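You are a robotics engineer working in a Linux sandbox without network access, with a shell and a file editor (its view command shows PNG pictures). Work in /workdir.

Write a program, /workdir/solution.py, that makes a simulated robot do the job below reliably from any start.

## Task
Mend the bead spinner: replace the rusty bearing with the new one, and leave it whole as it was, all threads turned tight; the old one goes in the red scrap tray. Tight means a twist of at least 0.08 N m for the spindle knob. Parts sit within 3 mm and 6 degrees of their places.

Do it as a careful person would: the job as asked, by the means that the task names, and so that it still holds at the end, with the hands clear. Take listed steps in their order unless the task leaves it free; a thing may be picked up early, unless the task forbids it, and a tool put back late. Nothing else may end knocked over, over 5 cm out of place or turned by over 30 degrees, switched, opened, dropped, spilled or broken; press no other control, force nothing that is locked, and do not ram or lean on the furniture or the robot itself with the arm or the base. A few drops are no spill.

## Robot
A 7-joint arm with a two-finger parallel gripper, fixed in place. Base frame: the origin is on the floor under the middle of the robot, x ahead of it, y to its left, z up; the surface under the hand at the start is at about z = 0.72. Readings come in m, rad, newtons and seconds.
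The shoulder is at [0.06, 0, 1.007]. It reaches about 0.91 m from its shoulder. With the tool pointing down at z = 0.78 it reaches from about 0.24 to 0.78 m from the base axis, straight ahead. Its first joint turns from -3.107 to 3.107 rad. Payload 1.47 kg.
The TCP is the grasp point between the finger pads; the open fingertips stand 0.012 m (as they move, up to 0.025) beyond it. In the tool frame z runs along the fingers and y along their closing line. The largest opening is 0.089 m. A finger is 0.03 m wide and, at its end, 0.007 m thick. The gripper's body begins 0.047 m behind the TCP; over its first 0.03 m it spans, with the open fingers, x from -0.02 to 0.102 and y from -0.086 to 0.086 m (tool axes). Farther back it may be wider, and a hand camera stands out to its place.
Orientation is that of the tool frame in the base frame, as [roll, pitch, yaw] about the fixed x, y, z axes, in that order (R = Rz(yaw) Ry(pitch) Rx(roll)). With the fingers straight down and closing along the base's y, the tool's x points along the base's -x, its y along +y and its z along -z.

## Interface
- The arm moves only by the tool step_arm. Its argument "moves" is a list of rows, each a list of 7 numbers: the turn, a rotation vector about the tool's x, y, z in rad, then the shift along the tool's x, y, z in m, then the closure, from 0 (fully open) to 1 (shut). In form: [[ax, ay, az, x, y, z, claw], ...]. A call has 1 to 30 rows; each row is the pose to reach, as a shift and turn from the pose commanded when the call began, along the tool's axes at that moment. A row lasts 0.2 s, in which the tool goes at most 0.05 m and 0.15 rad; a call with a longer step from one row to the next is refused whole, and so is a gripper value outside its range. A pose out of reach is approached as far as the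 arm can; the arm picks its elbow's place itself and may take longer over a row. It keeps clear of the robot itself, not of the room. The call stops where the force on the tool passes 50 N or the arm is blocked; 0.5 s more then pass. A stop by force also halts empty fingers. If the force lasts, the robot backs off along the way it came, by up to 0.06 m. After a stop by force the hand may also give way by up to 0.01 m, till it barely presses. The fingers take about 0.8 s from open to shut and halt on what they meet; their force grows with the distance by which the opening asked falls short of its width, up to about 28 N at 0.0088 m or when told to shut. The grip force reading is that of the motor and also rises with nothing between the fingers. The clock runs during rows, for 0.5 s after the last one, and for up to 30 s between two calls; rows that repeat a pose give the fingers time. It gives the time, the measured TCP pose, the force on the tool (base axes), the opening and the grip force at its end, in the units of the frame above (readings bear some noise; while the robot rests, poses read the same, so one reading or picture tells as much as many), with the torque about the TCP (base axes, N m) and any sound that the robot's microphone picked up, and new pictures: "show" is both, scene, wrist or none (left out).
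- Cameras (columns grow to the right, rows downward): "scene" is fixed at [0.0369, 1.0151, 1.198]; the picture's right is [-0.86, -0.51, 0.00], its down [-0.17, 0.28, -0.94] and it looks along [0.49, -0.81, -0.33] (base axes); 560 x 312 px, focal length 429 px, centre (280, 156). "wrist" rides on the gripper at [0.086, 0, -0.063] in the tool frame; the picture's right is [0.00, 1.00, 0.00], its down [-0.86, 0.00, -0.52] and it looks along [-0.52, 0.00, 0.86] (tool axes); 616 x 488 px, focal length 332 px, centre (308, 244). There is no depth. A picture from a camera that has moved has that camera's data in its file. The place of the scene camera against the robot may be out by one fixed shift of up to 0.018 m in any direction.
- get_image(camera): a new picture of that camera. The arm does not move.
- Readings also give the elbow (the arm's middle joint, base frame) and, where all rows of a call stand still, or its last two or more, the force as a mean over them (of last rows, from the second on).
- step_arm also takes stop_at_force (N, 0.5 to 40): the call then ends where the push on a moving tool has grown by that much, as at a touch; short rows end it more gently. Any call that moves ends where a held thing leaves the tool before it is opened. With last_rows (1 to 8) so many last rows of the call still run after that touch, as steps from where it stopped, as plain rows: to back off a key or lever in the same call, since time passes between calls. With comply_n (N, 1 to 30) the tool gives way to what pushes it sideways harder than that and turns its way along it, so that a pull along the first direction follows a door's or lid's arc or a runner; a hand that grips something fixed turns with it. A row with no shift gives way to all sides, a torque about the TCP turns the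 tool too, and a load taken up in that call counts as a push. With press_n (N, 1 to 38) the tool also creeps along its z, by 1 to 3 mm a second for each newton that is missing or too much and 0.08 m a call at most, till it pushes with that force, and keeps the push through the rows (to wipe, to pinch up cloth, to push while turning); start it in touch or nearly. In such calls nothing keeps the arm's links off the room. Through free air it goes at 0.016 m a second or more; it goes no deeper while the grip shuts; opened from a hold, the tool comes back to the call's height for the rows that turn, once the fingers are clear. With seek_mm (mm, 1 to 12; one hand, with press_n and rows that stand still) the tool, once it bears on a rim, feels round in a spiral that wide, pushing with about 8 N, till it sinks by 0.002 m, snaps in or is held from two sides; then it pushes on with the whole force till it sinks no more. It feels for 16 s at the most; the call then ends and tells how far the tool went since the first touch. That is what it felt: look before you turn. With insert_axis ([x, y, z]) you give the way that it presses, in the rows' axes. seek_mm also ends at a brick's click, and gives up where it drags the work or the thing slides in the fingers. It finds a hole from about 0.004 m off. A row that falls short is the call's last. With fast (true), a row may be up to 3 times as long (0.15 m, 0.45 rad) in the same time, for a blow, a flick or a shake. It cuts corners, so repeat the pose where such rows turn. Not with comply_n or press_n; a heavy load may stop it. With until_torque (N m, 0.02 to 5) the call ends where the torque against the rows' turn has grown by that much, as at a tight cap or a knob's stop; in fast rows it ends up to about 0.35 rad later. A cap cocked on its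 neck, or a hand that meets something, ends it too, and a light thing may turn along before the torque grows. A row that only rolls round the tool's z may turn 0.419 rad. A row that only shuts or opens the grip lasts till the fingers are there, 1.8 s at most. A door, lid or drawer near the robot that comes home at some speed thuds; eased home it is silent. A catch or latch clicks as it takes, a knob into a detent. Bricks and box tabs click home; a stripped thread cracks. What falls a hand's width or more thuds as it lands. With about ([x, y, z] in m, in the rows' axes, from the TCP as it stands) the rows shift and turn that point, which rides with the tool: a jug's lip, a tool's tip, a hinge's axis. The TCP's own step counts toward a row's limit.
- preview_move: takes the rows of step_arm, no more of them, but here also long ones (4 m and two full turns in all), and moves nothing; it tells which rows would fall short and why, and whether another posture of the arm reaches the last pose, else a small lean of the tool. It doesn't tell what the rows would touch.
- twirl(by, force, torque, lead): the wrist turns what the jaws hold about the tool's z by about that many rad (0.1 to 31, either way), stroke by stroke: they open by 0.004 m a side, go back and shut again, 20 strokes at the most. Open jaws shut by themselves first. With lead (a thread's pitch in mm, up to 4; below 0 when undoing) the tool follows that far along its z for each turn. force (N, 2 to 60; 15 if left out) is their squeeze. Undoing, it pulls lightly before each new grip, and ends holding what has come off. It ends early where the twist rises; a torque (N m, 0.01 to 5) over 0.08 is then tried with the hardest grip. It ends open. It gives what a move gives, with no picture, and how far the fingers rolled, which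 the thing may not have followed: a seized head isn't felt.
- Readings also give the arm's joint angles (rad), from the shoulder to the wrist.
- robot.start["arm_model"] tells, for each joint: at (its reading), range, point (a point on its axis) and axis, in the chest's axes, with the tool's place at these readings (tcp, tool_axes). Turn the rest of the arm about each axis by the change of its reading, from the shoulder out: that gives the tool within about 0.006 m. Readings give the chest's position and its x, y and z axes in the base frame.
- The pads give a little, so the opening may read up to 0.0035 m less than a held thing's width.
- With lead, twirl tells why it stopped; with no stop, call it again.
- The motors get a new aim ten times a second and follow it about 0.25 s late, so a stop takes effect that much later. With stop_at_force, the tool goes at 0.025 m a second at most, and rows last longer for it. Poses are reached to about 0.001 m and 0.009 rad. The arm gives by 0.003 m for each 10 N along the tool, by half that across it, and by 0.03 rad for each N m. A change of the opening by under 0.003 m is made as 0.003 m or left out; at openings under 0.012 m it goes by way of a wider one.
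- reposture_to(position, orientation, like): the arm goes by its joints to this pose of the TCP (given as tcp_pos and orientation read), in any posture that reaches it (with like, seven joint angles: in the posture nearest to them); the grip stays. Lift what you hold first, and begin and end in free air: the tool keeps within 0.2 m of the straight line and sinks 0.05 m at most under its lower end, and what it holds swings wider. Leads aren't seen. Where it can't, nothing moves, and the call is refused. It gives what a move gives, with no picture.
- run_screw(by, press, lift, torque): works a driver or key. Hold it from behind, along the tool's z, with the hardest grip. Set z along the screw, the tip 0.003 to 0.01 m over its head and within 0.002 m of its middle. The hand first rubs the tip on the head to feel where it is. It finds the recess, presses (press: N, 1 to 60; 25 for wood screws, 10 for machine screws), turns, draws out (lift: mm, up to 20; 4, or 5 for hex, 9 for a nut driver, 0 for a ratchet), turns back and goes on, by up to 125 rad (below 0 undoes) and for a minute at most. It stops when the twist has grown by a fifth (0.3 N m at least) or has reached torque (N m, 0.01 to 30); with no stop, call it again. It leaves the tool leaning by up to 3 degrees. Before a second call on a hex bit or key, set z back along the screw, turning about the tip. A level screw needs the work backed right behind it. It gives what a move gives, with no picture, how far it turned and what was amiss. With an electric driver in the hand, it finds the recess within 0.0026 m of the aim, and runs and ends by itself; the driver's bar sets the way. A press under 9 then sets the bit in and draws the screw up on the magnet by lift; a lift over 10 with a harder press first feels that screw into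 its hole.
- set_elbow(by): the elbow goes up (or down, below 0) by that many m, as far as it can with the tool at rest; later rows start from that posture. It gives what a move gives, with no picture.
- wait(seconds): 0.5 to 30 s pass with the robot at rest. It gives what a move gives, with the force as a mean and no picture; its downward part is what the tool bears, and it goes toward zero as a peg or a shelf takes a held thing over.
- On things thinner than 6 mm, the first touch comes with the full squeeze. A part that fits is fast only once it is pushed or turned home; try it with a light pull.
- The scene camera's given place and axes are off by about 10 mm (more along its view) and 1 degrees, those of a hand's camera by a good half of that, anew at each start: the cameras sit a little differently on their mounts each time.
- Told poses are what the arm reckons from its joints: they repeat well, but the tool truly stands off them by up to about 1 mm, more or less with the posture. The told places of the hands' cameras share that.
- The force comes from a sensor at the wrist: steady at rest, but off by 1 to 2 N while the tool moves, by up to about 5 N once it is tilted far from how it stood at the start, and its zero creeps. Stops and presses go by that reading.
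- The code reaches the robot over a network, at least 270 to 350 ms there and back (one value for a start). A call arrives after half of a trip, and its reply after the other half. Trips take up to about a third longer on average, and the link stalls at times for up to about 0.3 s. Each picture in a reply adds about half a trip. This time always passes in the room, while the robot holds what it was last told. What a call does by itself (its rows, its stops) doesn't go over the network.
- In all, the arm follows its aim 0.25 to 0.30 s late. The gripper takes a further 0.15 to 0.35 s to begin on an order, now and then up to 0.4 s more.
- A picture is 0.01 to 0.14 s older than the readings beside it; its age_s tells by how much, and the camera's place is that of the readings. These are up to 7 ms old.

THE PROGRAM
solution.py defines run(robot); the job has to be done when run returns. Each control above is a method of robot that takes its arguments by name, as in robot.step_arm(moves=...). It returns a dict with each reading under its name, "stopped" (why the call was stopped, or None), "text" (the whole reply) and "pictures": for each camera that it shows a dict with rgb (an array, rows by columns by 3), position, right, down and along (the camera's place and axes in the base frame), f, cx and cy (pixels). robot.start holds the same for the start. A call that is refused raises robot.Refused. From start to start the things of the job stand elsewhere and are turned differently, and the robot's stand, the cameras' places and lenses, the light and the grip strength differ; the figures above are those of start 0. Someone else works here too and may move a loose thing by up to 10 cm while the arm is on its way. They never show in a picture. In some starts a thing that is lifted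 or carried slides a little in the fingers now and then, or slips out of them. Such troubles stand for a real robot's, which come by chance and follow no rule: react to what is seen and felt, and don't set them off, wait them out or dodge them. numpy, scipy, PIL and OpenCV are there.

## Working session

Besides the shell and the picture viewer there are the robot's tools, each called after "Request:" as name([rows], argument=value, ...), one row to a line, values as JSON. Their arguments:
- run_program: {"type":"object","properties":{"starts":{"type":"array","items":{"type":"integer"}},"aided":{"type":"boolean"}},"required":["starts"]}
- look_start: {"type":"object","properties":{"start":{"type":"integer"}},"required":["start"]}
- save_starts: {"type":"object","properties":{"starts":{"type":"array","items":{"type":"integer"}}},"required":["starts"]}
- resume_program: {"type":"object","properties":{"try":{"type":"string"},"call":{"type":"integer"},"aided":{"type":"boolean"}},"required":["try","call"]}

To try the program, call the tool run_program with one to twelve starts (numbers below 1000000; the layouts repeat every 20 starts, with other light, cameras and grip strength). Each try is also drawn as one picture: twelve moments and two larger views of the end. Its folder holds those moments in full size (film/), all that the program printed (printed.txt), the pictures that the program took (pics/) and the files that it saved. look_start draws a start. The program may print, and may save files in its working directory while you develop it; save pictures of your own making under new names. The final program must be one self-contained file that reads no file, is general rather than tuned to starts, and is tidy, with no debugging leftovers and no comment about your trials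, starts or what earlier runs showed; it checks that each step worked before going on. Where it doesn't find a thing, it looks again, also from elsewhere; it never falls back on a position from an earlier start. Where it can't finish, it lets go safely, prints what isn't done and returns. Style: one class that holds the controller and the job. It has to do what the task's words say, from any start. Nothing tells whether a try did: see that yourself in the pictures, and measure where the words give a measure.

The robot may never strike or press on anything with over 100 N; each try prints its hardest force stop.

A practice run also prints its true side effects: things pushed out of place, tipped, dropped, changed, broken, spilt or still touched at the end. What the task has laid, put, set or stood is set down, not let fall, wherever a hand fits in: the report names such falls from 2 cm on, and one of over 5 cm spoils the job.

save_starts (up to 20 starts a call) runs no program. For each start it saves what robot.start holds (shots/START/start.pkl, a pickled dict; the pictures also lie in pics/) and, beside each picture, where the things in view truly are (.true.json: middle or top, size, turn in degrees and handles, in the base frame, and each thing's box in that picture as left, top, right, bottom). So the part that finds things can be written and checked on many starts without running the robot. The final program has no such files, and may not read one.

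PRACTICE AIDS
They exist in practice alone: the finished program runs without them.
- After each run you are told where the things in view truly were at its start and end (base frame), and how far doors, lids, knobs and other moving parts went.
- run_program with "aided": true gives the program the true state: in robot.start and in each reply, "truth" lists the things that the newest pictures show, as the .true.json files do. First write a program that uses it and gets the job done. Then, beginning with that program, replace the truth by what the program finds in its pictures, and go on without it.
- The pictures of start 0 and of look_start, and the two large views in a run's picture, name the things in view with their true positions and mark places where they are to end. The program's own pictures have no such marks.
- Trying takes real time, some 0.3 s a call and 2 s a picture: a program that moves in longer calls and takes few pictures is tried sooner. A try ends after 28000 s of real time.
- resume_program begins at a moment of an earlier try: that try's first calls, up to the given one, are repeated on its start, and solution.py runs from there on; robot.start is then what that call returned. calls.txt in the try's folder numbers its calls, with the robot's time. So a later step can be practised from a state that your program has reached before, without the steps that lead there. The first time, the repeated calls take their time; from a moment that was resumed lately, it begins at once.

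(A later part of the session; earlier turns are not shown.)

```bash
cd /workdir; sed -n 1,400p solution.py
```

```text
"""Mend the bead spinner: strip the spindle, swap the bearing, build it up again.

Every part is a solid of revolution and is located by fitting its outline to
colour edges in the hand camera, whose mount is calibrated on the board's pegs.
A part's place is the middle of its underside. Units are m, rad and N.
"""
import contextlib
import math
from types import SimpleNamespace as Record

import cv2
import numpy as np
from scipy.ndimage import gaussian_filter1d, map_coordinates
from scipy.optimize import differential_evolution, least_squares
from scipy.spatial.transform import Rotation

UP = np.array([0.0, 0.0, 1.0])
SHOULDER = np.array([0.06, 0.0, 1.007])
TABLE = 0.72
OPENING = 0.0889
FINGERTIP = 0.025          # beyond the TCP, with the jaws nearly shut
WORK_YAW = -math.pi / 2    # the camera then looks along the board
CROSS_YAW = -2.7           # the jaws then shut along the board
LEAN = 0.56                # lets the spindle pass the palm while a bearing is held
BACK_LEAN = -1.13          # as far as the hand may lean the other way, close to the mat
SIDES = ((0.3, 0.0), (-1.0, -0.45), (-1.7, 0.0), (-1.7, -1.0))    # yaw and lean for views all round
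SLIDE = 0.015              # how far a part may have slid in the fingers and still be held

BOARD_HEIGHT = 0.024
PEG_HEIGHT = 0.004
FOOT_HEIGHT = 0.016
BOWL_FLOOR = 0.005
TRAY_FLOOR = 0.004
SPINDLE_HEIGHT = 0.124
THREAD_ANGLE = 12 * math.pi
THREAD_PITCH = 0.001
START_TURN = 2.4
TIGHT = 0.08

# Boxes round one half of the hand in the tool's axes; the fingers' y counts from the pad.
FINGER = [((-0.015, 0.0, -0.01), (0.015, 0.0075, FINGERTIP)), ((-0.018, 0.0, -0.047), (0.018, 0.026, -0.01))]
PALM = [((-0.02, -0.1, -0.08), (0.11, 0.08, -0.047)), ((-0.05, -0.1, -0.3), (0.11, 0.05, -0.08))]

# outline: (radius, height) pairs of its silhouette; colour: the map in which that stands out;
# body: the same for its upper surface; width: where the jaws take it, at the height grip;
# hang: its underside from the TCP (towards the camera, down) at the hand's usual lean;
# seat: its height on the spindle; parking: its spot from the mat's middle (across, along).
BEARING = dict(outline=[(0.0112, 0.011)],
               body=[(0.0, 0.011), (0.014, 0.011), (0.014, 0.0)], radius=0.014, height=0.011,
               width=0.028, grip=0.0055, hang=(-0.003, 0.0277), lean=LEAN, tilts=(0, 15, 32),
               seat=0.03, parking=(-0.07, -0.05))
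THINGS = {
    "peg": Record(outline=[(0.0078, 0.0)], colour="bright", radius=0.008,
                  body=[(0.0, 0.006), (0.003, 0.006), (0.008, 0.0)]),
    "foot": Record(outline=[(0.0551, 0.0), (0.0559, 0.007), (0.0559, 0.014), (0.0547, 0.0152)],
                   colour="warm", radius=0.056, seat=0.0,
                   body=[(0.0, SPINDLE_HEIGHT), (0.004, SPINDLE_HEIGHT), (0.004, 0.03), (0.008, 0.03),
                         (0.008, FOOT_HEIGHT), (0.056, FOOT_HEIGHT), (0.056, 0.0)]),
    "tray": Record(outline=[(0.01, 0.0), (0.01, 0.024)], colour="red", radius=0.065, height=0.024,
                   body=[(0.01, 0.024), (0.01, 0.0)], half=np.array([0.0425, 0.055])),
    "knob": Record(outline=[(0.011, 0.0), (0.011, 0.012), (0.0075, 0.015), (0.003, 0.017)], colour="gold",
                   body=[(0.0, 0.017), (0.0075, 0.015), (0.011, 0.012), (0.011, 0.0)], radius=0.011, height=0.017,
                   width=0.022, grip=0.006, hang=(0.0, 0.0265), lean=0.0, tilts=(0, 90, 127, 150, 180),
                   seat=0.114, parking=(-0.005, 0.24)),
    "sleeve": Record(outline=[(0.008, 0.0), (0.009, 0.001), (0.009, 0.029), (0.008, 0.03)], colour="green",
                     body=[(0.0, 0.03), (0.009, 0.03), (0.009, 0.0)], radius=0.009, height=0.03,
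                     width=0.018, grip=0.015, hang=(0.0, 0.035), lean=0.0, tilts=(0, 30, 60, 90),
                     seat=0.083, parking=(0.08, 0.24)),
    "bowl": Record(outline=[(0.025, 0.0), (0.0406, 0.003), (0.0468, 0.012), (0.0485, 0.024), (0.0451, 0.031)],
                   colour="warm", radius=0.0485, height=0.042,
                   body=[(0.0, 0.042), (0.011, 0.042), (0.011, BOWL_FLOOR), (0.038, BOWL_FLOOR), (0.041, 0.009),
                         (0.041, 0.031), (0.0485, 0.03), (0.0485, -0.025)],
                   width=0.022, grip=0.033, hang=(0.0, 0.048), lean=0.0, tilts=(0, 12, 25),
                   seat=0.041, parking=(0.03, 0.145)),
    "old bearing": Record(colour="dull", **BEARING),
    "new bearing": Record(colour="blue", **BEARING),
}


class SpinnerJob:
    """The arm's controller, the camera's geometry and the job itself."""

    def __init__(self, robot):
        self.robot = robot
        self.claw = 0.0
        self.eye = np.array([0.086, 0.0, -0.063])
        self.gaze = Rotation.from_euler("xyz", [-0.544, 0.0, math.pi / 2]).as_matrix()
        self.level = TABLE + BOARD_HEIGHT
        self.mat = None
        self.tray_axes = np.eye(3)
        self.pegs = []
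        self.places = {}
        self.stack = ["old bearing", "bowl", "sleeve", "knob"]
        self.undone = 0.0
        self.unseen = 0
        self.leads = []
        self.lost_at = np.zeros(3)
        self.held = None
        self.hold = np.zeros(3)
        self.gripped = 0.0
        self.note(robot.start)

    # ------------------------------------------------------------------ arm

    def note(self, reply):
        self.reply = reply
        self.pos = np.array(reply["tcp_pos"])
        self.rot = Rotation.from_euler("xyz", reply["orientation"]).as_matrix()
        self.width = reply["grip_width"]
        self.stopped = reply.get("stopped")

    @staticmethod
    def attitude(yaw, lean=0.0):
        """Fingers down, leaning so that the camera's side is the low one."""
        return Rotation.from_euler("yz", [-lean, yaw]).as_matrix() @ np.diag([-1.0, 1.0, -1.0])

    @staticmethod
    def bearing_of(point):
        return math.atan2(point[1] - SHOULDER[1], point[0] - SHOULDER[0])

    def send(self, rows, **guards):
        """Run rows of turn and shift; raises InterruptedError if the held part leaves the hand."""
        moves = [[float(v) for v in (*row, self.claw)] for row in rows]
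        self.note(self.robot.step_arm(moves=moves, **guards))
        if self.held and (self.width < self.gripped - 0.006 or "left the tool" in (self.stopped or "")):
            raise InterruptedError("the %s slipped out of the fingers" % self.held)

    def move(self, pos, rot=None, step=0.04, rest=1, **guards):
        """Go straight to a pose; False if the arm was stopped on the way."""
        rot = self.rot if rot is None else rot
        for _ in range(12):
            shift = self.rot.T @ (pos - self.pos)
            turn = Rotation.from_matrix(self.rot.T @ rot).as_rotvec()
            count = math.ceil(max(np.linalg.norm(shift) / step, np.linalg.norm(turn) / 0.13, 1))
            rows = [np.r_[turn, shift] * k / count for k in range(1, min(count, 30 - rest) + 1)]
            self.send(rows + rows[-1:] * rest, **guards)
            if self.stopped or len(rows) == count:
                break
        return not self.stopped

    def feel(self, pos, rot=None, force=5.0, step=0.004):
        """Creep to a pose; True if a touch stopped the hand."""
        return not self.move(pos, rot, step=step, rest=0, stop_at_force=force)

    def descend(self, height, rot, beyond=0.006):
        """Creep down to a height and a little beyond, slowly at the last; True at a touch."""
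        goal = np.r_[self.pos[:2], height]
        if self.pos[2] > height + 0.007 and self.feel(goal + 0.006 * UP, rot):
            return True
        return self.feel(goal - beyond * UP, rot, force=3.5, step=0.0015)

    def press(self, rows, **guards):
        """Bear straight down for so many rows."""
        self.send([np.zeros(6)] * rows, press_n=6, insert_axis=(self.rot.T @ -UP).tolist(), **guards)

    def roll(self, angle, step=0.35, **guards):
        count = max(1, math.ceil(abs(angle) / step))
        self.send([[0, 0, angle * k / count, 0, 0, 0] for k in range(1, count + 1)], **guards)

    def unwind(self):
        """Roll the wrist back to where it has the working yaw."""
        self.roll(self.bearing_of(self.pos) - math.pi - WORK_YAW - self.reply["joint angles"][6])

    def jaws(self, width):
        self.claw = max(1.0 - width / OPENING, 0.0)
        self.send([np.zeros(6)])

    def holding(self, name):
        return -0.005 < self.width - THINGS[name].width < 0.003

    def travel(self, pos, rot):
        """Go to a pose by way of a height at which hand and load clear the spinner."""
        if np.linalg.norm((pos - self.pos)[:2]) > 0.008 or np.trace(self.rot.T @ rot) < 2.99:
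            hang = max(0.03, -(self.rot @ self.hold)[2] if self.held else 0.0)
            safe = self.level + SPINDLE_HEIGHT + 0.018 + hang
            if self.pos[2] < safe - 0.004:
                self.move(np.r_[self.pos[:2], safe], step=0.02, rest=0)
            if np.trace(self.rot.T @ rot) < 0.0:    # the short way round might pass the wrist's stop
                self.move(self.pos, self.attitude(WORK_YAW), rest=0)
            self.move(np.r_[pos[:2], max(pos[2], safe)], rot, step=0.03)
        if np.linalg.norm(pos - self.pos) > 0.0005:
            self.move(pos, rot, step=0.02)
        if np.linalg.norm(pos - self.pos) > 0.01:
            raise RuntimeError("the arm could not get to %s" % pos.round(3))

    def vantage(self, target, rot, distance):
        """Where the TCP is when the camera looks at the target from that far."""
        return target - rot @ (self.eye + self.gaze[:, 2] * distance)

    def lowest(self, rot):
        """The TCP's height when the fingertips are just clear of the mat."""
        return self.level + 0.001 - FINGERTIP * rot[2, 2] + FINGER[0][1][0] * abs(rot[2, 0])

    def obstacles(self, *ignore):
        """Points on all else that is on the board, and on a fence along its far side."""
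        things = [*self.places.items(), *(("peg", peg) for peg in self.pegs)]
        if "foot" not in ignore:
            things += [(name, self.seat(name)) for name in self.stack]
        fence = self.mat.middle + (self.square(0.3, 0.015) + (self.mat.sides[0] / 2 + 0.045) * UP) @ np.array(
            [self.mat.along, UP, self.mat.across])
        return np.concatenate([fence] + [place + self.surface(name) for name, place in things if name not in ignore])

    @staticmethod
    def clearance(pos, rot, opening, points):
        """Least gap between points and the hand at a pose; it also runs out at the ends of the arm's reach."""
        local = (points - pos) @ rot
        local[:, 1] = np.abs(local[:, 1])
        stretch = np.linalg.norm(pos - 0.247 * rot[:, 2] - SHOULDER)
        gaps = [0.68 - stretch, stretch - 0.29]
        for boxes, shifted in ((PALM, local), (FINGER, local - [0.0, opening / 2, 0.0])):
            gaps += [np.maximum(low - shifted, shifted - high).max(axis=1).min() for low, high in boxes]
        return min(gaps)

    def grasp(self, name, place, rot):
        """Where the TCP is when it takes an upright part at that place."""
        ahead, down = THINGS[name].hang
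        pos = place - ahead * np.cross(rot[:, 1], -UP) + down * UP
        return np.r_[pos[:2], max(pos[2], self.lowest(rot))]

    def best_attitude(self, name, place, *ignore):
        """The hand's attitude for an upright part at that place, and the clearance that it leaves."""
        part, points = THINGS[name], self.obstacles(name, *ignore)
        usual = self.bearing_of(place) - math.pi / 2 if part.lean else WORK_YAW
        options = []
        for turn in 0.2 * np.arange(-9, 7):
            rot = self.attitude(min(usual + turn, self.bearing_of(place) - 0.2), part.lean)
            gap = self.clearance(self.grasp(name, place, rot), rot, part.width + 0.018, points)
            options.append((min(gap, 0.012) - 0.002 * abs(turn), rot, gap))
        return max(options, key=lambda option: option[0])[1:]

    # --------------------------------------------------------------- camera

    def look(self):
        return self.develop(self.robot.get_image(camera="wrist")["pictures"]["wrist"])

    def develop(self, picture):
        """A view: the picture's colour maps, with the hand's present pose."""
        red, green, blue = np.moveaxis(picture["rgb"].astype(np.float32), 2, 0)
        maps = {"bright": red / 200,
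                "warm": (red - blue) / (red + blue + 20),
                "blue": (blue - red) / 200,
                "green": (2 * green - red - blue) / (red + green + blue + 20),
                "red": (red - green) / (red + green + 20),
                "mat": (blue - green) / (blue + green + 20)}
        maps["gold"] = -maps["mat"] - np.abs(maps["red"] - 0.07)
        maps["dull"] = -0.5 * maps["warm"] - 0.4 * np.log(red + 10)
        return Record(pos=self.pos, rot=self.rot, width=self.width, maps=maps, f=picture["f"],
                      middle=np.array([picture["cx"], picture["cy"]]) - 0.5,
                      size=np.array(red.shape[::-1]), held=self.held, hold=self.hold)

    def project(self, view, points):
        local = ((points - view.pos) @ view.rot - self.eye) @ self.gaze
        return local[..., :2] / np.maximum(local[..., 2:], 1e-3) * view.f + view.middle

    def on_plane(self, view, pixels, height):
        flat = (pixels - view.middle) / view.f
        rays = np.c_[flat, np.ones(len(flat))] @ (view.rot @ self.gaze).T
        origin = view.pos + view.rot @ self.eye
        return origin + rays * (height - origin[2]) / np.minimum(rays[:, 2:], -0.05)

    @staticmethod
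    def sample(image, pixels):
        return map_coordinates(image, [pixels[..., 1], pixels[..., 0]], order=1, mode="nearest")

    @staticmethod
    def revolve(outline):
        angles = np.linspace(0, 2 * math.pi, 72, endpoint=False)
        return np.concatenate([np.c_[r * np.cos(angles), r * np.sin(angles), np.full(72, z)]
                               for r, z in outline])

    def surface(self, name):
        """Points all over a thing's body, in its own frame."""
        body = np.array(THINGS[name].body)
        along = np.r_[0, np.cumsum(np.linalg.norm(np.diff(body, axis=0), axis=1))]
        stops = np.union1d(along, np.arange(0, along[-1], 0.005))
        points = self.revolve(zip(*(np.interp(stops, along, column) for column in body.T)))
        if name != "tray":
            return points[::2]
        points[:, :2] *= THINGS[name].half / np.linalg.norm(points[:, :2], 10, axis=1, keepdims=True)
        return points @ self.tray_axes.T

    @staticmethod
    def square(span, cell):
        """A level grid of offsets."""
        ticks = np.arange(-span, span + cell / 2, cell)
        return np.stack(np.meshgrid(ticks, ticks, [0.0]), -1).reshape(-1, 3)

    def contour(self, view, points, origin, axes, count=None):
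        """Evenly spaced points, in the solid's own frame, on its silhouette in the view."""
        pixels = self.project(view, origin + points @ axes.T)
        ring = cv2.convexHull(pixels.astype(np.float32), returnPoints=False)[:, 0]
        ring = np.r_[ring, ring[0]]
        along = np.r_[0, np.cumsum(np.linalg.norm(np.diff(pixels[ring], axis=0), axis=1))]
        stops = np.linspace(0, along[-1], count or int(np.clip(along[-1] / 3, 32, 150)), endpoint=False)
        return np.stack([np.interp(stops, along, column) for column in points[ring].T], axis=1)

    def hand_covers(self, view):
        """Silhouettes of the fingers and of what they hold."""
        gap = view.width / 2
        finger = np.array([(x, y, z) for x in (-0.016, 0.016) for y, z in
                           ((gap, FINGERTIP), (gap + 0.011, FINGERTIP), (gap, -0.04), (gap + 0.03, -0.04))])
        solids = [view.pos + (finger * [1, side, 1]) @ view.rot.T for side in (-1, 1)]
        if view.held:
            part = THINGS[view.held]
            solids.append(view.pos + view.rot @ view.hold + self.revolve(
                [(part.radius + 0.002, z) for z in (0.0, part.height)]))
        return [cv2.convexHull(self.project(view, solid).astype(np.float32)) for solid in solids]

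    def in_sight(self, view, points):
        """Which points the spinner does not hide from the camera."""
        rays = view.pos + view.rot @ self.eye - points
        lines = points[:, None] + rays[:, None] / rays[:, None, 2:] * np.arange(0.006, 0.13, 0.004)[:, None]
        off_axis = np.linalg.norm((lines - self.places["foot"])[..., :2], axis=-1)
        tops = [np.interp(off_axis, *np.transpose(THINGS[name].body), right=-1.0) + self.seat(name)[2]
                for name in ["foot", *self.stack]]
        return (lines[..., 2] > np.max(tops, axis=0)).all(axis=1)

    def edges(self, view, solids, name, pose, reach):
        """The strongest colour edge within reach of each visible point of the silhouette."""
        origin, axes = pose
        rims = [self.contour(view, solid, origin, axes) for solid in solids]
        drawn = [self.project(view, origin + rim @ axes.T) for rim in rims]
        hand = self.hand_covers(view)
        kept = []
        for rim, pixels in zip(rims, drawn):
            covers = hand + [other.astype(np.float32) for other in drawn if other is not pixels]
            along = np.roll(pixels, -1, axis=0) - np.roll(pixels, 1, axis=0)
            along /= np.linalg.norm(along, axis=1, keepdims=True) + 1e-9
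            free = np.array([all(cv2.pointPolygonTest(c, (float(x), float(y)), True) < -3 for c in covers)
                             for x, y in pixels])
            free &= (pixels > 4).all(axis=1) & (pixels < view.size - 5).all(axis=1)
            if name != "foot" and "foot" in self.places:
                free &= self.in_sight(view, origin + rim @ axes.T)
            kept.append((rim[free], pixels[free], along[free]))
        points, pixels, along = map(np.concatenate, zip(*kept))
        outward = along[:, ::-1] * [1, -1]
        offsets = np.arange(-reach - 3, reach + 3.01, 0.5)
        lines = pixels[:, None] + outward[:, None] * offsets[:, None]
        image = view.maps[THINGS[name].colour]
        profile = sum(self.sample(image, lines + k * along[:, None]) for k in (-1, 0, 1)) / 3
        fall = -2 * gaussian_filter1d(profile, 2, axis=1, order=1)
        peak = fall[:, 6:-6].argmax(axis=1) + 6
        before, top, after = (fall[np.arange(len(peak)), peak + k] for k in (-1, 0, 1))
        nudge = np.clip(0.5 * (before - after) / np.minimum(before - 2 * top + after, -1e-9), -1, 1)
        return Record(points=points, outward=outward, weight=np.clip(top / 0.04, 0, 1),
                      pixels=pixels + outward * (offsets[peak] + nudge / 2)[:, None],
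                      share=len(points) / sum(map(len, rims)))

    def fit(self, views, name, solids, pose_of, guess, reach):
        """Refine pose parameters until the silhouette lies on the edges in all the views.

        The score is the share of the visible silhouette that has an edge under it."""
        values, score = np.r_[guess, 0.0], 0.0
        for window in (reach, max(reach / 2, 3), 2.5):
            found = [self.edges(view, solids, name, pose_of(values[:-1]), window) for view in views]
            if np.mean([edge.share for edge in found]) < 0.25:
                break
            weight = np.concatenate([edge.weight for edge in found])

            def misfit(trial):
                origin, axes = pose_of(trial[:-1])
                return 1000 * trial[-1] + np.concatenate([
                    ((self.project(view, origin + edge.points @ axes.T) - edge.pixels) * edge.outward).sum(1)
                    for view, edge in zip(views, found)])

            values = least_squares(lambda trial: np.r_[misfit(trial) * weight, 1000 * trial[-1]], values,
                                   loss="cauchy", f_scale=window / 4, x_scale=0.001, max_nfev=20).x
        else:
            score = np.mean((np.abs(misfit(values)) < 1.2) & (weight > 0.4))
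        origin, axes = pose_of(values[:-1])
        return Record(origin=origin, axes=axes, score=score, swell=1000 * values[-1])

    def fit_upright(self, view, name, near, reach):
        """Fit a thing that stands upright at a known height."""
        return self.fit([view], name, self.solids_of(name), lambda xy: (np.r_[xy, near[2]], np.eye(3)), near[:2], reach)

    def solids_of(self, name):
        solids = [self.revolve(THINGS[name].outline)]
        if name == "foot" and "bowl" in self.stack:
            solids.append(self.revolve(THINGS["bowl"].outline) + THINGS["bowl"].seat * UP)
        return solids

    def votes(self, view, name, places, axes):
        """How well the thing's silhouette stands out in its colour at each of the places."""
        rim = self.contour(view, np.concatenate(self.solids_of(name)), places.mean(axis=0), axes, 16)
        pixels = self.project(view, places[:, None] + rim @ axes.T)
        middle = pixels.mean(axis=1, keepdims=True)
        image = cv2.GaussianBlur(view.maps[THINGS[name].colour], (0, 0), 1.0)
        inner, outer = (self.sample(image, middle + k * (pixels - middle)) for k in (0.82, 1.14))
        contrast = np.tanh((inner - outer) / 0.2)
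        return np.minimum(contrast, np.roll(contrast, 8, axis=1)).mean(axis=1) / 2 + contrast.mean(axis=1) / 2

    def hints(self, view, name, grid):
        """The votes and places, out of a grid, where the colours suggest that thing and no other is known."""
        radius, hints = THINGS[name].radius, []
        pegs = [] if name in ("peg", "new bearing") else [("peg", peg) for peg in self.pegs]
        taken = [(place, THINGS[other].radius) for other, place in [*self.places.items(), *pegs]
                 if other != name and THINGS[other].radius < 0.02]
        pixels = self.project(view, grid)
        grid = grid[(pixels > 0).all(axis=1) & (pixels < view.size).all(axis=1)]
```

```bash
cd /workdir; sed -n 400,760p solution.py
```

```text
        grid = grid[(pixels > 0).all(axis=1) & (pixels < view.size).all(axis=1)]
        votes = self.votes(view, name, grid, np.eye(3)) if len(grid) else np.zeros(1)
        while votes.max() > 0.15 and len(hints) < 5:
            best = grid[votes.argmax()]
            if all(np.linalg.norm((best - place)[:2]) > size for place, size in taken):
                hints.append((votes.max(), best))
            votes[np.linalg.norm(grid - best, axis=1) < 1.5 * radius] = 0.0
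        return hints

    def spot(self, view, name, centre, span):
        """Places on the mat, within span of the centre, where that thing is seen upright, the best first."""
        grid, finds = centre + self.square(span, THINGS[name].radius / 8), []
        for _, hint in self.hints(view, name, grid[self.inside_mat(grid) > 0]):
            size = view.f * THINGS[name].radius / np.linalg.norm(hint - view.pos - view.rot @ self.eye)
            find = self.fit_upright(view, name, hint, max(3.0, 0.15 * size))
            if find.score > 0.6 and abs(find.swell) < 0.7 + 0.05 * size:
                finds.append(find)
        return [find.origin for find in sorted(finds, key=lambda find: -find.score)]

    @staticmethod
    def tilted(part, tilt, heading):
        """The pose of a tilted part as a function of its middle and of a further swing of its heading."""
        def pose_of(values):
            swung = heading + values[3] * math.sin(tilt) / part.radius
            axes = Rotation.from_rotvec([tilt * math.cos(swung), tilt * math.sin(swung), 0.0]).as_matrix()
            return values[:3] - axes[:, 2] * part.height / 2, axes
        return pose_of

    def posture(self, views, name, near):
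        """Fit a part that may rest in any way near a place to several views; None if it isn't there."""
        part, solids = THINGS[name], self.solids_of(name)
        ticks = np.linspace(-part.radius, part.radius, 9)
        middles = near + part.height / 2 * UP + np.stack(np.meshgrid(ticks, ticks, 1.5 * ticks), -1).reshape(-1, 3)
        views = [view for view in views if np.mean(self.in_sight(view, near + solids[0])) > 0.4] or views
        finds = []
        for tilt in np.radians(part.tilts):
            guesses = []
            for heading in np.linspace(0, 2 * math.pi, 1 + round(9 * math.sin(tilt)), endpoint=False):
                offset, axes = self.tilted(part, tilt, heading)(np.zeros(4))
                votes = sum(self.votes(view, name, middles + offset, axes) for view in views)
                guesses.append((votes.max(), heading, *middles[votes.argmax()], 0.0))
            for _, heading, *guess in sorted(guesses)[-4:]:
                find = self.fit(views, name, solids, self.tilted(part, tilt, heading), guess, 3 + 300 * part.radius)
                sunk = self.support(find.origin) - (find.origin + solids[0] @ find.axes.T)[:, 2].min()
                find.tilt = tilt
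                find.merit = find.score - 0.05 * abs(find.swell) - 40 * max(sunk, 0.0) - 0.07 * (tilt > 0)
                if name == "knob":
                    find.merit += 0.1 * sum(self.bore_shows(view, find) for view in views)
                if find.score > 0.4 and abs(find.swell) < 1.0 + 30 * part.radius and sunk < 0.006:
                    finds.append(find)
        return max(finds, key=lambda find: find.merit, default=None)

    def bore_shows(self, view, find):
        """From 1 to -1: whether an underside that faces the camera has its dark bore."""
        if find.axes[:, 2] @ view.rot @ self.gaze[:, 2] < 0.3:
            return 0.0
        mouth, face = (np.median(self.sample(view.maps["bright"], self.project(
            view, find.origin + self.revolve([(radius, 0.0)]) @ find.axes.T))) for radius in (0.0015, 0.006))
        return np.clip(4 * (1 - mouth / (face + 0.01)) - 0.6, -1, 1)

    def patch(self, view, colour, threshold, height):
        """The rectangle round the largest area of a colour, on the plane at that height."""
        mask = (cv2.GaussianBlur(view.maps[colour], (0, 0), 2) > threshold).astype(np.uint8)
        outlines = cv2.findContours(mask, cv2.RETR_EXTERNAL, cv2.CHAIN_APPROX_SIMPLE)[0]
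        if not outlines:
            return None
        corners = self.on_plane(view, max(outlines, key=cv2.contourArea)[:, 0].astype(float), height)
        middle, sides, degrees = cv2.minAreaRect(corners[:, :2].astype(np.float32))
        heading = math.radians(degrees + 90 * (sides[0] > sides[1]))
        across = np.array([math.cos(heading), math.sin(heading), 0.0])
        across *= np.sign(across[:2] @ middle)
        return Record(middle=np.r_[middle, self.level], sides=np.sort(sides), heading=heading,
                      across=across, along=np.cross(UP, across))

    # -------------------------------------------------------------- finding

    def overview(self, centre):
        """A picture of the whole board, from a posture with the elbow up."""
        rot = self.attitude(0.0, -0.35)
        pos = self.vantage(centre, rot, 0.44)
        if self.pos[2] < pos[2] - 0.08:
            self.move(np.r_[self.pos[:2], pos[2] - 0.03], step=0.03)
        if not self.held:
            self.claw, heading = 0.0, self.bearing_of(pos)
            try:
                self.note(self.robot.reposture_to(
                    position=pos.tolist(), orientation=Rotation.from_matrix(rot).as_euler("xyz").tolist(),
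                    like=[heading, 0.1, 0.0, 1.5, 0.0, 1.8, heading - math.pi]))
            except self.robot.Refused:
                self.unwind()
        self.move(pos, rot, step=0.03, rest=3)
        return self.look()

    def mat_in(self, view):
        bluest = np.percentile(cv2.GaussianBlur(view.maps["mat"], (0, 0), 2), 96)
        mat = self.patch(view, "mat", bluest - 0.09, self.level)
        return mat if mat and 0.08 < mat.sides[0] and mat.sides[1] < 0.8 else None

    def find_board(self):
        """Look round until the mat lies in the middle of an overview that shows its pegs."""
        mat = self.mat_in(self.look())
        sweep = [np.array([0.48 * math.cos(a), 0.48 * math.sin(a), self.level]) for a in (0.0, 0.7, -0.7)]
        for centre in ([mat.middle] if mat else []) + sweep:
            for _ in range(3):
                if not 0.3 < np.linalg.norm(centre[:2]) < 0.75:
                    break
                view = self.overview(centre)
                self.mat = self.mat_in(view)
                if not self.mat:
                    break
                if np.linalg.norm(self.mat.middle - centre) < 0.05:
                    wood = np.subtract(*(cv2.GaussianBlur(view.maps["warm"], (0, 0), blur) for blur in (3, 10)))
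                    self.pegs = sorted(self.spot(view, "peg", centre + PEG_HEIGHT * UP, 0.33),
                                       key=lambda peg: -self.sample(wood, self.project(view, peg[None]))[0])[:2]
                    if len(self.pegs) == 2:
                        return view
                centre = self.mat.middle
        raise RuntimeError("the board with its pegs was not found")

    def inside_mat(self, points):
        """How far points lie inside the mat's edge."""
        local = (points - self.mat.middle) @ np.c_[self.mat.across, self.mat.along]
        return (self.mat.sides / 2 - np.abs(local)).min(axis=-1)

    def support(self, points):
        """The height of what lies under points: the table, the board, the foot or the bowl."""
        top = THINGS["bowl"].seat + BOWL_FLOOR if "bowl" in self.stack else FOOT_HEIGHT
        off_axis = np.linalg.norm((points - self.places["foot"])[..., :2], axis=-1)
        return self.level - BOARD_HEIGHT * (self.inside_mat(points) < -0.01) + top * (off_axis < 0.042)

    def calibrate(self, view):
        """Solve the camera's mount and the pegs' places from views all round the pegs."""
        eye, gaze = self.eye, self.gaze
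        sightings = [(view, k, self.project(view, peg)) for k, peg in enumerate(self.pegs)]
        start, felt = np.r_[np.zeros(6), np.ravel(self.pegs)], []

        def misfit(values):
            self.eye = eye + values[:3]
            self.gaze = gaze @ Rotation.from_rotvec(values[3:6]).as_matrix()
            self.pegs = list(values[6:].reshape(-1, 3))
            return np.concatenate([self.project(seen, self.pegs[k]) - pixel for seen, k, pixel in sightings]
                                  + [values[:3] / 0.015, values[3:6] / 0.025, (values - start)[6:] / 0.1]
                                  + [(values[8::3] - PEG_HEIGHT - level) / 0.0002 for level in felt])

        for yaw, lean, distance in ((-0.3, -0.2, 0.3), (-1.57, -0.45, 0.19), (-1.57, 0.0, 0.22),
                                    (-2.9, 0.0, 0.23), (-2.2, 0.15, 0.32), (-1.57, 0.3, 0.26)):
            rot = self.attitude(yaw, lean)
            self.move(self.vantage(np.mean(self.pegs, axis=0), rot, distance), rot, rest=2)
            view = self.look()
            for k, peg in enumerate(self.pegs):
                sightings += [(view, k, self.project(view, place))
                              for place in self.spot(view, "peg", peg, 0.025)[:1]]
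            misfit(least_squares(misfit, start, x_scale=0.01, loss="soft_l1").x)
        sightings = [(seen, k, pixel) for seen, k, pixel in sightings
                     if np.linalg.norm(self.project(seen, self.pegs[k]) - pixel) < 2.0]
        if len(sightings) < 11:
            return False
        felt += self.touch_mat(np.mean(self.pegs, axis=0) - PEG_HEIGHT * UP)
        misfit(least_squares(misfit, start, x_scale=0.01).x)
        self.level = np.mean(self.pegs, axis=0)[2] - PEG_HEIGHT
        return True

    def touch_mat(self, spot):
        """The mat's height as the shut fingertips feel it, in a list that is empty if they don't."""
        self.claw, rot = 1.0 - 0.016 / OPENING, self.attitude(WORK_YAW)
        self.travel(spot + (FINGERTIP + 0.008) * UP, rot)
        touched = self.feel(spot + (FINGERTIP - 0.006) * UP, rot, force=3.0, step=0.001)
        level = self.pos[2] - FINGERTIP
        self.move(self.pos + 0.05 * UP, step=0.02)
        return [level] if touched and abs(level - spot[2]) < 0.004 else []

    def survey(self):
        for _ in range(3):
            if self.calibrate(self.find_board()):
                break
        else:
            raise RuntimeError("the camera could not be calibrated")
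        self.mat = self.mat_in(self.overview(self.mat.middle)) or self.mat
        self.search("foot", "tray")
        with contextlib.suppress(RuntimeError):
            self.search("new bearing")

    def tray_in(self, view):
        tray = THINGS["tray"]
        patch = self.patch(view, tray.colour, 0.33, self.level + tray.height / 2)
        if not patch or patch.sides[0] < 0.05:
            return None
        box = self.revolve(tray.outline)
        box[:, :2] += np.sign(box[:, :2]) * (tray.half - tray.outline[0][0])
        find = self.fit([view], "tray", [box],
                        lambda v: (np.r_[v[:2], self.level], Rotation.from_euler("z", v[2]).as_matrix()),
                        [*patch.middle[:2], patch.heading], 10)
        if find.score < 0.5:
            return None
        self.tray_axes = find.axes
        return find.origin

    def detect(self, view, name, centre, span):
        """Where the view shows that thing within span of the centre, or None."""
        if name == "tray":
            return self.tray_in(view)
        return next(iter(self.spot(view, name, centre, span)), None)

    def search(self, *names):
        """Look for upright things over the whole board, from several sides if need be."""
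        missing = list(names)
        for across, along in ((0.0, 0.0), (0.0, 0.15), (0.0, -0.15), (0.08, 0.0)):
            view = self.overview(self.mat.middle + across * self.mat.across + along * self.mat.along)
            for name in list(missing):
                place = self.detect(view, name, self.mat.middle, 0.33)
                if place is not None:
                    self.places[name] = place
                    missing.remove(name)
            if not missing:
                return
        raise RuntimeError("could not find the " + " or the ".join(missing))

    def close_in(self, name, pose_for):
        """Go to pose_for(its place) and look, until the thing is where it was expected."""
        for _ in range(6):
            expected = self.places[name]
            self.travel(*pose_for(expected))
            view = self.look()
            place = self.detect(view, name, expected, 0.01)
            if place is None:
                place = self.detect(view, name, expected, 0.12)
            if place is not None:
                self.places[name] = place
                if np.linalg.norm(place - expected) < 0.006:
                    return view
            elif name in ("foot", "tray"):
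                self.search(name)
            else:
                raise InterruptedError("the %s does not stand where it was" % name)
        raise RuntimeError("could not get a steady sight of the " + name)

    def peer(self, target, yaw, lean):
        """A picture of a place from fairly close, with the hand above the spindle's height."""
        rot = self.attitude(min(yaw, self.bearing_of(target) - 0.3), lean)
        pos = self.vantage(target, rot, 0.28)
        self.move(np.r_[pos[:2], max(pos[2], self.level + SPINDLE_HEIGHT + 0.05)], rot, rest=2)
        return self.look()

    def resting_places(self, name):
        """A grid over the board, the spinner and the table round them, as far as the hand can work."""
        grid = self.mat.middle + self.square(0.5, THINGS[name].radius / 6)
        grid = grid[((grid - self.mat.middle) @ self.mat.across < self.mat.sides[0] / 2 + 0.03)
                    & (np.abs(np.linalg.norm(grid[:, :2], axis=1) - 0.5) < 0.25)]
        grid[:, 2] = np.where(self.on_spindle(grid), self.seat(name)[2], self.support(grid))
        return grid

    def trace(self, name):
        """Scan the board for a part in any posture, then look at the likeliest spots from four sides."""
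        self.search("foot")
        grid, hints, tried = self.resting_places(name), [], []
        for along in (0.24, 0.08, -0.08, -0.24):
            view = self.peer(self.mat.middle + along * self.mat.along, -0.6, -0.45)
            hints += self.hints(view, name, grid)
        for vote, hint in sorted(hints, key=lambda hint: -hint[0]):
            now, before = (sum(np.linalg.norm(hint - spot) < THINGS[name].radius for spot in spots)
                           for spots in (tried, self.leads))
            if now or before > 2 or len(tried) > 3:
                continue
            tried.append(hint)
            if name == "knob" and vote > 0.45 and self.in_bowl(hint):
                find = Record(origin=hint)
            else:
                find = self.posture([self.peer(hint, *side) for side in SIDES], name, hint)
            if find:
                self.leads.append(hint)
                return find
        return None

    def seat(self, name):
        """Where a part is when it is on the spindle."""
        risen = min(self.undone, THREAD_ANGLE) / (2 * math.pi) * THREAD_PITCH if name == "knob" else 0.0
        return self.places["foot"] + (THINGS[name].seat + risen) * UP

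    def on_spindle(self, place):
        return np.linalg.norm((place - self.places["foot"])[..., :2], axis=-1) < 0.007

    def in_bowl(self, place):
        return self.support(place) > self.level + THINGS["bowl"].seat and not self.on_spindle(place)

    # ------------------------------------------------------------- handling

    def clamp(self, name, place, pos, rot, least=None):
        """Come down round a part and shut the jaws; True if they hold its usual width, or the least one given."""
        self.move(np.r_[pos[:2], self.pos[2]], rot)
        self.descend(pos[2], rot, beyond=0.0)
        if self.pos[2] < pos[2] + (0.006 if least else 0.003):
            self.jaws(0.0)
            if self.width > least if least else self.holding(name):
                self.held, self.gripped, self.leads = name, self.width, []
                self.hold = self.rot.T @ (place - self.pos) * [1, 0, 1]
                return True
        self.release(name)
        return False

    def release(self, name, rise=0.04):
        """Open wider than the part and than whatever the jaws have shut on, and rise."""
        self.held = None
        self.jaws(max(THINGS[name].width + 0.01, self.width + 0.012 * (self.claw == 1.0)))
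        self.move(self.pos + rise * UP, step=0.015)

    def grip_on_spindle(self, name):
        """Locate the spindle from above and clamp its top part; True if that is held."""
        def pose_for(foot):
            rot = self.best_attitude(name, foot + THINGS[name].seat * UP, "foot")[0]
            return self.grasp(name, foot + (SPINDLE_HEIGHT + 0.02) * UP, rot), rot

        for _ in range(2):
            self.claw = 1.0 - (THINGS[name].width + 0.018) / OPENING
            self.close_in("foot", pose_for)
            rot = pose_for(self.places["foot"])[1]
            if self.clamp(name, self.seat(name), self.grasp(name, self.seat(name), rot), rot):
                return True
        return False

    def twirl(self, by, **options):
        self.note(self.robot.twirl(by=by, lead=math.copysign(1000 * THREAD_PITCH, by), **options))
        self.undone = max(self.undone - math.copysign(self.reply["fingers rolled"], by), 0.0)

    def comes_free(self, tare):
        """Try the held knob with a light pull, well beyond the arm's give, and go back down if it is fast."""
        for _ in range(9):
            self.move(self.pos + 0.0015 * UP, step=0.001, rest=3)
            if self.reply["ft_force"][2] < tare - 2.5:
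                self.move(self.pos - 0.0025 * UP, step=0.001)
                return False
        return True

    def unscrew(self):
        """Turn the knob until it is off its thread; True if it is then in the hand."""
        for _ in range(8):
            if not self.grip_on_spindle("knob"):
                return False
            if self.undone > THREAD_ANGLE and self.comes_free(self.reply["ft_force"][2]):
                return True
            self.twirl(-min(max(THREAD_ANGLE + 4.0 - self.undone, 3.0), 31.0), force=20)
            if self.holding("knob"):
                self.undone = max(self.undone, THREAD_ANGLE + 1.0)
                return True
            self.release("knob", 0.03)
            self.unwind()
        raise RuntimeError("the knob does not come off")

    def draw_off(self, name):
        """Take the top part off the spindle."""
        if not (self.unscrew() if name == "knob" else self.grip_on_spindle(name)):
            raise InterruptedError("the %s is not on the spindle" % name)
        rise = self.level + SPINDLE_HEIGHT + 0.018 - (self.pos + self.rot @ self.hold)[2]
        if self.feel(self.pos + rise * UP, force=7.0, step=0.005):
            self.move(self.pos - 0.002 * UP)
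            self.release(name)
        else:
            self.stack.remove(name)
        if name == "knob":
            self.unwind()

    def pick_up(self, name):
```

```bash
cd /workdir; sed -n 760,1090p solution.py
```

```text
    def pick_up(self, name):
        """Take a part that stands on the board."""
        part, steep = THINGS[name], self.attitude(WORK_YAW, -0.4)

        def pose_for(place, above=0.055):
            rot, gap = self.best_attitude(name, place)
            if gap < 0.001:
                raise InterruptedError("the %s is hemmed in" % name)
            return self.grasp(name, place, rot) + above * UP, rot

        for _ in range(2):
            self.claw, views = 1.0 - (part.width + 0.018) / OPENING, []
            if part.lean:
                views.append(self.close_in(name, lambda place: (self.vantage(place, steep, 0.22), steep)))
            views.append(self.close_in(name, pose_for))
            place = self.rest_place(name, views) if part.lean else self.places[name]
            if self.clamp(name, place, *pose_for(place, 0.0)):
                del self.places[name]
                self.move(self.pos + 0.012 * UP, step=0.003)
                return
        raise InterruptedError("the %s could not be gripped" % name)

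    def rest_place(self, name, views):
        """Settle from two views whether a bearing lies on the mat or on a peg, and where."""
        find = self.fit(views, name, self.solids_of(name), lambda place: (place, np.eye(3)), self.places[name], 8)
        raised = find.origin[2] - self.level > PEG_HEIGHT / 2
        place = self.detect(views[-1], name, np.r_[find.origin[:2], self.level + PEG_HEIGHT * raised], 0.012)
        if find.score < 0.5 or place is None:
            raise InterruptedError("the %s does not lie flat" % name)
        if raised and name == "new bearing":
            self.pegs[2:] = [place]
        return place

    def lower(self, name, place, rot):
        """Stand the held part at a place and let go; False if something is in the way."""
        pos = place - rot @ self.hold
        pos[2] = max(pos[2], self.lowest(rot))
        self.travel(pos + 0.035 * UP, rot)
        self.descend(pos[2], rot, beyond=0.008)
        if self.pos[2] > pos[2] + SLIDE:
            self.move(self.pos + 0.03 * UP, step=0.015)
            return False
        self.places[name] = np.r_[(self.pos + self.rot @ self.hold)[:2], place[2]]
        self.release(name)
        return True

    def park(self, name, rot=None):
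        """Stand the held part on a free spot of the mat, on the side away from the tray."""
        part, mat, points = THINGS[name], self.mat, self.obstacles(name)
        rot = self.attitude(WORK_YAW, part.lean) if rot is None else rot
        away = mat.along * np.sign(mat.along @ (mat.middle - self.places["tray"]))
        aim = mat.middle + part.parking @ np.array([mat.across, away])
        others = [(place, THINGS[other].radius + 0.02) for other, place in self.places.items()]
        others += [(peg, THINGS["peg"].radius) for peg in self.pegs]

        def merit(spot):
            room = min(np.linalg.norm((spot - place)[:2]) - size for place, size in others)
            room = min(room, self.inside_mat(spot)) - part.radius
            gap = self.clearance(spot - rot @ self.hold, rot, part.width + 0.018, points)
            return (min(room, 0.025) + min(gap, 0.012) + 5 * min(room, gap, 0.0)
                    - 0.1 * np.linalg.norm(spot - aim) - max(0.0, 0.36 - np.linalg.norm(spot[:2])))

        spots = aim + self.square(0.45, 0.015)
        spots = sorted(spots[self.inside_mat(spots) > part.radius], key=merit, reverse=True)
        for _ in range(3):
            if self.lower(name, spots[0], rot):
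                return True
            spots = [spot for spot in spots if np.linalg.norm(spot - spots[0]) > part.radius + 0.04]
        raise RuntimeError("there is no room for the " + name)

    def discard(self, name):
        """Stand the held part in the middle of the tray; True if it is then in there."""
        def attitude(tray):
            return self.best_attitude(name, tray + TRAY_FLOOR * UP, "tray")[0]

        def pose_for(tray):
            rot = attitude(tray) @ Rotation.from_euler("y", LEAN - 0.15).as_matrix()
            return self.vantage(tray, rot, 0.28) - 0.05 * rot[:, 0], rot

        self.close_in("tray", pose_for)
        if not self.lower(name, self.places["tray"] + TRAY_FLOOR * UP, attitude(self.places["tray"])):
            return False
        view = self.close_in("tray", pose_for)
        floor = self.places["tray"] + TRAY_FLOOR * UP
        self.places[name] = next(iter(self.spot(view, name, floor, 0.03)), self.places[name])
        return np.linalg.norm(self.places[name] - floor) < 0.04

    def over_tip(self, name):
        """Bring the held part over the spindle; the TCP's height there and with the part seated."""
        rest = self.seat(name)[2] - self.level

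        def pose_for(foot):
            rot = self.best_attitude(name, foot + rest * UP, "foot")[0]
            return foot + (SPINDLE_HEIGHT + 0.018) * UP - rot @ self.hold, rot

        self.close_in("foot", pose_for)
        hover, rot = pose_for(self.places["foot"])
        self.move(hover, rot, rest=3)
        return hover[2], hover[2] - (SPINDLE_HEIGHT + 0.018 - rest), rot

    def slide_on(self, name):
        """Slide the held part down the spindle; True once it bears on its seat."""
        for _ in range(3):
            hover, seated, rot = self.over_tip(name)
            for _ in range(6):
                if not self.descend(seated, rot):
                    break
                caught = self.pos[2]
                if caught > seated + 0.002:
                    self.press(8, comply_n=1)
                if self.pos[2] < caught - 0.0015:
                    continue
                if caught < seated + SLIDE:
                    self.release(name, hover - self.pos[2])
                    return self.confirm(name)
                self.press(3, seek_mm=4)
            self.move(np.r_[self.pos[:2], hover], step=0.006)
        self.park(name)
        return False

    def confirm(self, name):
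        """True if a part that was let go on the spindle is seen there, or at least nowhere else."""
        find = self.fit_upright(self.look(), name, self.seat(name), 8)
        if find.score > 0.6 and self.on_spindle(find.origin):
            self.stack.append(name)
        else:
            self.recover(name)
        return name in self.stack

    def start_thread(self):
        """Set the held knob on the spindle and turn it; True once the thread holds it."""
        for _ in range(3):
            hover, seated, rot = self.over_tip("knob")
            tare = self.reply["ft_force"][2]
            if self.descend(seated, rot):
                self.press(8, comply_n=1)
                self.roll(START_TURN, step=0.2, press_n=4)
                if not self.comes_free(tare):
                    self.stack.append("knob")
                    self.undone = THREAD_ANGLE - START_TURN
                    return True
            self.move(np.r_[self.pos[:2], hover], step=0.006)
            self.unwind()
        return False

    def screw_on(self, name):
        """Start the knob on its thread and turn it home; True once it is tight."""
        if not self.start_thread():
            self.park(name)
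            raise InterruptedError("the knob does not take the thread")
        home = False
        for _ in range(8):
            self.release(name, 0.03)
            self.unwind()
            if (home and self.undone > THREAD_ANGLE / 3) or not self.grip_on_spindle(name):
                return False
            if home and self.tighten():
                self.release(name)
                return True
            self.twirl(31.0, force=15, torque=1.5 * TIGHT)
            home = bool(self.stopped)
        raise RuntimeError("the knob does not turn tight")

    def tighten(self):
        """Turn the held knob in small steps; True once its twist is well over the measure."""
        slack = self.reply["torque"][2]
        for _ in range(20):
            self.roll(0.04)
            if self.reply["torque"][2] - slack > 2 * TIGHT:
                return True
        return self.reply["torque"][2] - slack > 1.4 * TIGHT

    # ------------------------------------------------------------- mishaps

    def write_off(self, name):
        """Forget where a part is, unless it slipped while it was well down the spindle."""
        underside = self.pos + self.rot @ self.hold
        threaded = self.held and self.on_spindle(underside) and underside[2] < self.level + SPINDLE_HEIGHT - SLIDE
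        self.lost_at = self.places.pop(name, underside)
        self.stack = [other for other in self.stack if other != name] + [name] * bool(threaded)
        self.release(name, max(self.level + SPINDLE_HEIGHT + 0.05 - self.pos[2], 0.01))

    def recover(self, name):
        """Find a lost part; one that is seen nowhere is felt for on the spindle."""
        find = self.trace(name)
        self.unseen = 0 if find else self.unseen + 1
        if self.unseen > 2:
            raise RuntimeError("the %s is nowhere to be found" % name)
        if find is None or self.on_spindle(find.origin):
            self.stack.append(name)
            return
        place = np.r_[find.origin[:2], self.level]
        if name == "knob" and self.in_bowl(find.origin):
            self.fish_out(name, np.r_[place[:2], self.support(place)])
        elif find.tilt or abs(find.origin[2] - self.level) > 0.008 or self.best_attitude(name, place)[1] < 0.004:
            self.retrieve(name, find)
        else:
            self.places[name] = place

    def plan_grip(self, name, middle, axis):
        """How to take a part as it lies, and the attitude in which it then is nearest to upright."""
        part, points, step = THINGS[name], self.obstacles(name), min(self.support(middle) - self.level, 0.0)
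        if step < 0:
            board = middle * [1, 1, 0] + self.level * UP + self.square(0.12, 0.005)
            points = np.r_[points, board[self.support(board) >= self.level]]
        points = points[np.linalg.norm(points - middle, axis=1) < 0.22]

        def plan(values):
            yaw, lean, aside, depth, margin = values
            rot = self.attitude(yaw, lean)
            pos = middle - rot @ [aside, 0.0, FINGERTIP - depth]
            sunk = max(self.lowest(rot) + step - pos[2], 0.0)
            askew = min(abs(axis @ rot[:, 1]), 1.0)
            opening = 2 * margin + 2 * max(r * math.sqrt(1 - askew ** 2) + abs(z - part.grip) * askew
                                           for r, z in part.body if r <= part.width / 2)
            gap = min(self.clearance(pos, rot, opening, points), margin - 0.001, 0.004)
            tilt = math.atan2(axis @ np.cross(rot[:, 1], -UP), axis[2])
            ending = np.clip(lean - tilt, BACK_LEAN, LEAN)
            cost = (sunk - gap - min(gap, 0.0) + 0.015 * np.clip(askew - 0.06, 0.0, 0.25)
                    + 0.002 * max(abs(lean - tilt - ending), 0.25) + 0.0004 * abs(lean) + 0.0001 * abs(yaw - WORK_YAW)
                    + 0.03 * abs(aside) + 0.2 * max(abs(aside) - 0.007, 0.0) - 0.05 * depth - 0.2 * min(depth, 0.006))
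            return Record(cost=cost, gap=gap, pos=pos + sunk * UP, rot=rot, opening=opening,
                          ending=self.attitude(WORK_YAW, ending))

        most = self.bearing_of(middle) - 0.2
        bounds = [(most - math.pi, most), (-0.85, 0.5), (-0.011, 0.011), (0.0, 0.011), (0.002, 0.006)]
        return plan(differential_evolution(lambda values: plan(values).cost, bounds, strategy="rand1bin",
                                           maxiter=80, tol=0, polish=False).x)

    def retrieve(self, name, find):
        """Take a part as it lies and set it down in the open, turned as far upright as the hand can lean.

        One that is caught by its ends is laid along the board, where it can be taken from the side."""
        part, axis = THINGS[name], find.axes[:, 2]
        middle = find.origin + part.grip * axis
        if name == "sleeve" and find.tilt > 1.2 and axis @ (middle - self.lost_at) < 0:
            axis = -axis    # its ends look alike, and the top falls away from where it stood
        plan = self.plan_grip(name, middle, axis)
        if plan.gap < -0.003:
            raise RuntimeError("the %s lies where the hand cannot get at it" % name)
        self.claw = 1.0 - plan.opening / OPENING
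        self.travel(np.r_[plan.pos[:2], self.level + SPINDLE_HEIGHT + 0.05], plan.rot)
        if not self.clamp(name, middle, plan.pos, plan.rot, least=0.009):
            return
        ending, under = plan.ending, max(part.grip, part.width / 2 * (find.tilt > 1))
        if abs(axis @ plan.rot[:, 1]) > 0.5 and not self.holding(name):
            ending, under = self.attitude(CROSS_YAW), part.width / 2
        self.hold -= ending.T @ UP * under
        self.set_aside(name, ending)
        self.lost_at -= part.grip * ending @ plan.rot.T @ axis

    def fish_out(self, name, place):
        """Take a part out of the bowl: the fingers go down astride the hub, then outwards to shut clear of it."""
        heading = math.atan2(*(place - self.places["foot"])[1::-1])
        outward = np.array([math.cos(heading), math.sin(heading), 0.0])
        most = self.bearing_of(place) - 0.2
        rot = self.attitude(most - (most - heading) % math.pi)
        depth = SPINDLE_HEIGHT + 0.002 + PALM[0][1][2]
        self.claw = 1.0 - (THINGS[name].width + 0.01) / OPENING
        self.close_in("foot", lambda foot: (foot + 0.015 * outward + (SPINDLE_HEIGHT + 0.05) * UP, rot))
        self.move(np.r_[(self.places["foot"] + 0.015 * outward)[:2], self.pos[2]], rot)
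        self.descend(self.level + depth, rot, beyond=0.0)
        if self.pos[2] > self.level + depth + 0.004:
            self.release(name)
            return
        self.jaws(THINGS[name].width + 0.003)
        if self.clamp(name, place, self.places["foot"] + 0.0215 * outward + depth * UP, rot, least=0.02):
            self.set_aside(name, None)

    def set_aside(self, name, rot):
        """Park a part that was taken anyhow; how it then stands is still to be seen."""
        self.move(self.pos + 0.012 * UP, step=0.003)
        self.park(name, rot)
        self.lost_at = self.places.pop(name)

    # ------------------------------------------------------------------ job

    def transfer(self, name, put):
        """Take a part from wherever it is and put it; after a mishap, find it and begin again."""
        for _ in range(24):
            try:
                if self.held:
                    if put(name):
                        return
                elif name in self.stack:
                    self.draw_off(name)
                elif name in self.places:
                    self.pick_up(name)
                else:
                    self.recover(name)
            except InterruptedError:
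                self.write_off(name)
        raise RuntimeError("the %s could not be handled" % name)

    def withdraw(self):
        """Set down whatever is in the hand and lift the hand clear."""
        with contextlib.suppress(RuntimeError, InterruptedError, self.robot.Refused):
            if self.held and self.held not in self.stack:
                self.park(self.held)
        name, self.held = self.held, None
        if name:
            if name not in self.stack:
                self.descend(self.lowest(self.rot), self.rot)
            self.release(name)
        self.move(np.r_[self.pos[:2], max(self.pos[2], self.level + 0.26)], step=0.02)

    def run(self):
        steps = [("find the spinner, the tray and the new bearing", self.survey, ()),
                 ("take the knob off", self.transfer, ("knob", self.park)),
                 ("take the sleeve off", self.transfer, ("sleeve", self.park)),
                 ("take the bowl off", self.transfer, ("bowl", self.park)),
                 ("put the rusty bearing in the tray", self.transfer, ("old bearing", self.discard)),
                 ("fit the new bearing", self.transfer, ("new bearing", self.slide_on)),
                 ("put the bowl back", self.transfer, ("bowl", self.slide_on)),
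                 ("put the sleeve back", self.transfer, ("sleeve", self.slide_on)),
                 ("screw the knob tight", self.transfer, ("knob", self.screw_on))]
        for done, (_, step, arguments) in enumerate(steps):
            try:
                step(*arguments)
            except (RuntimeError, self.robot.Refused) as trouble:
                print("Stopped: %s. Not done: %s." % (trouble, "; ".join(s[0] for s in steps[done:])))
                break
        else:
            print("The spinner is mended.")
        self.withdraw()


def run(robot):
    SpinnerJob(robot).run()
```

```bash
cd /workdir; cmp solution.py runs/031_start115/solution.py && echo "solution.py is the file that ran"; cat runs/031_start*/printed.txt | sort | uniq -c; grep -nE "open\(|pickle|truth|imwrite" solution.py || echo "no file access, no truth"
```

```text
solution.py is the file that ran
     12 The spinner is mended.
no file access, no truth
```

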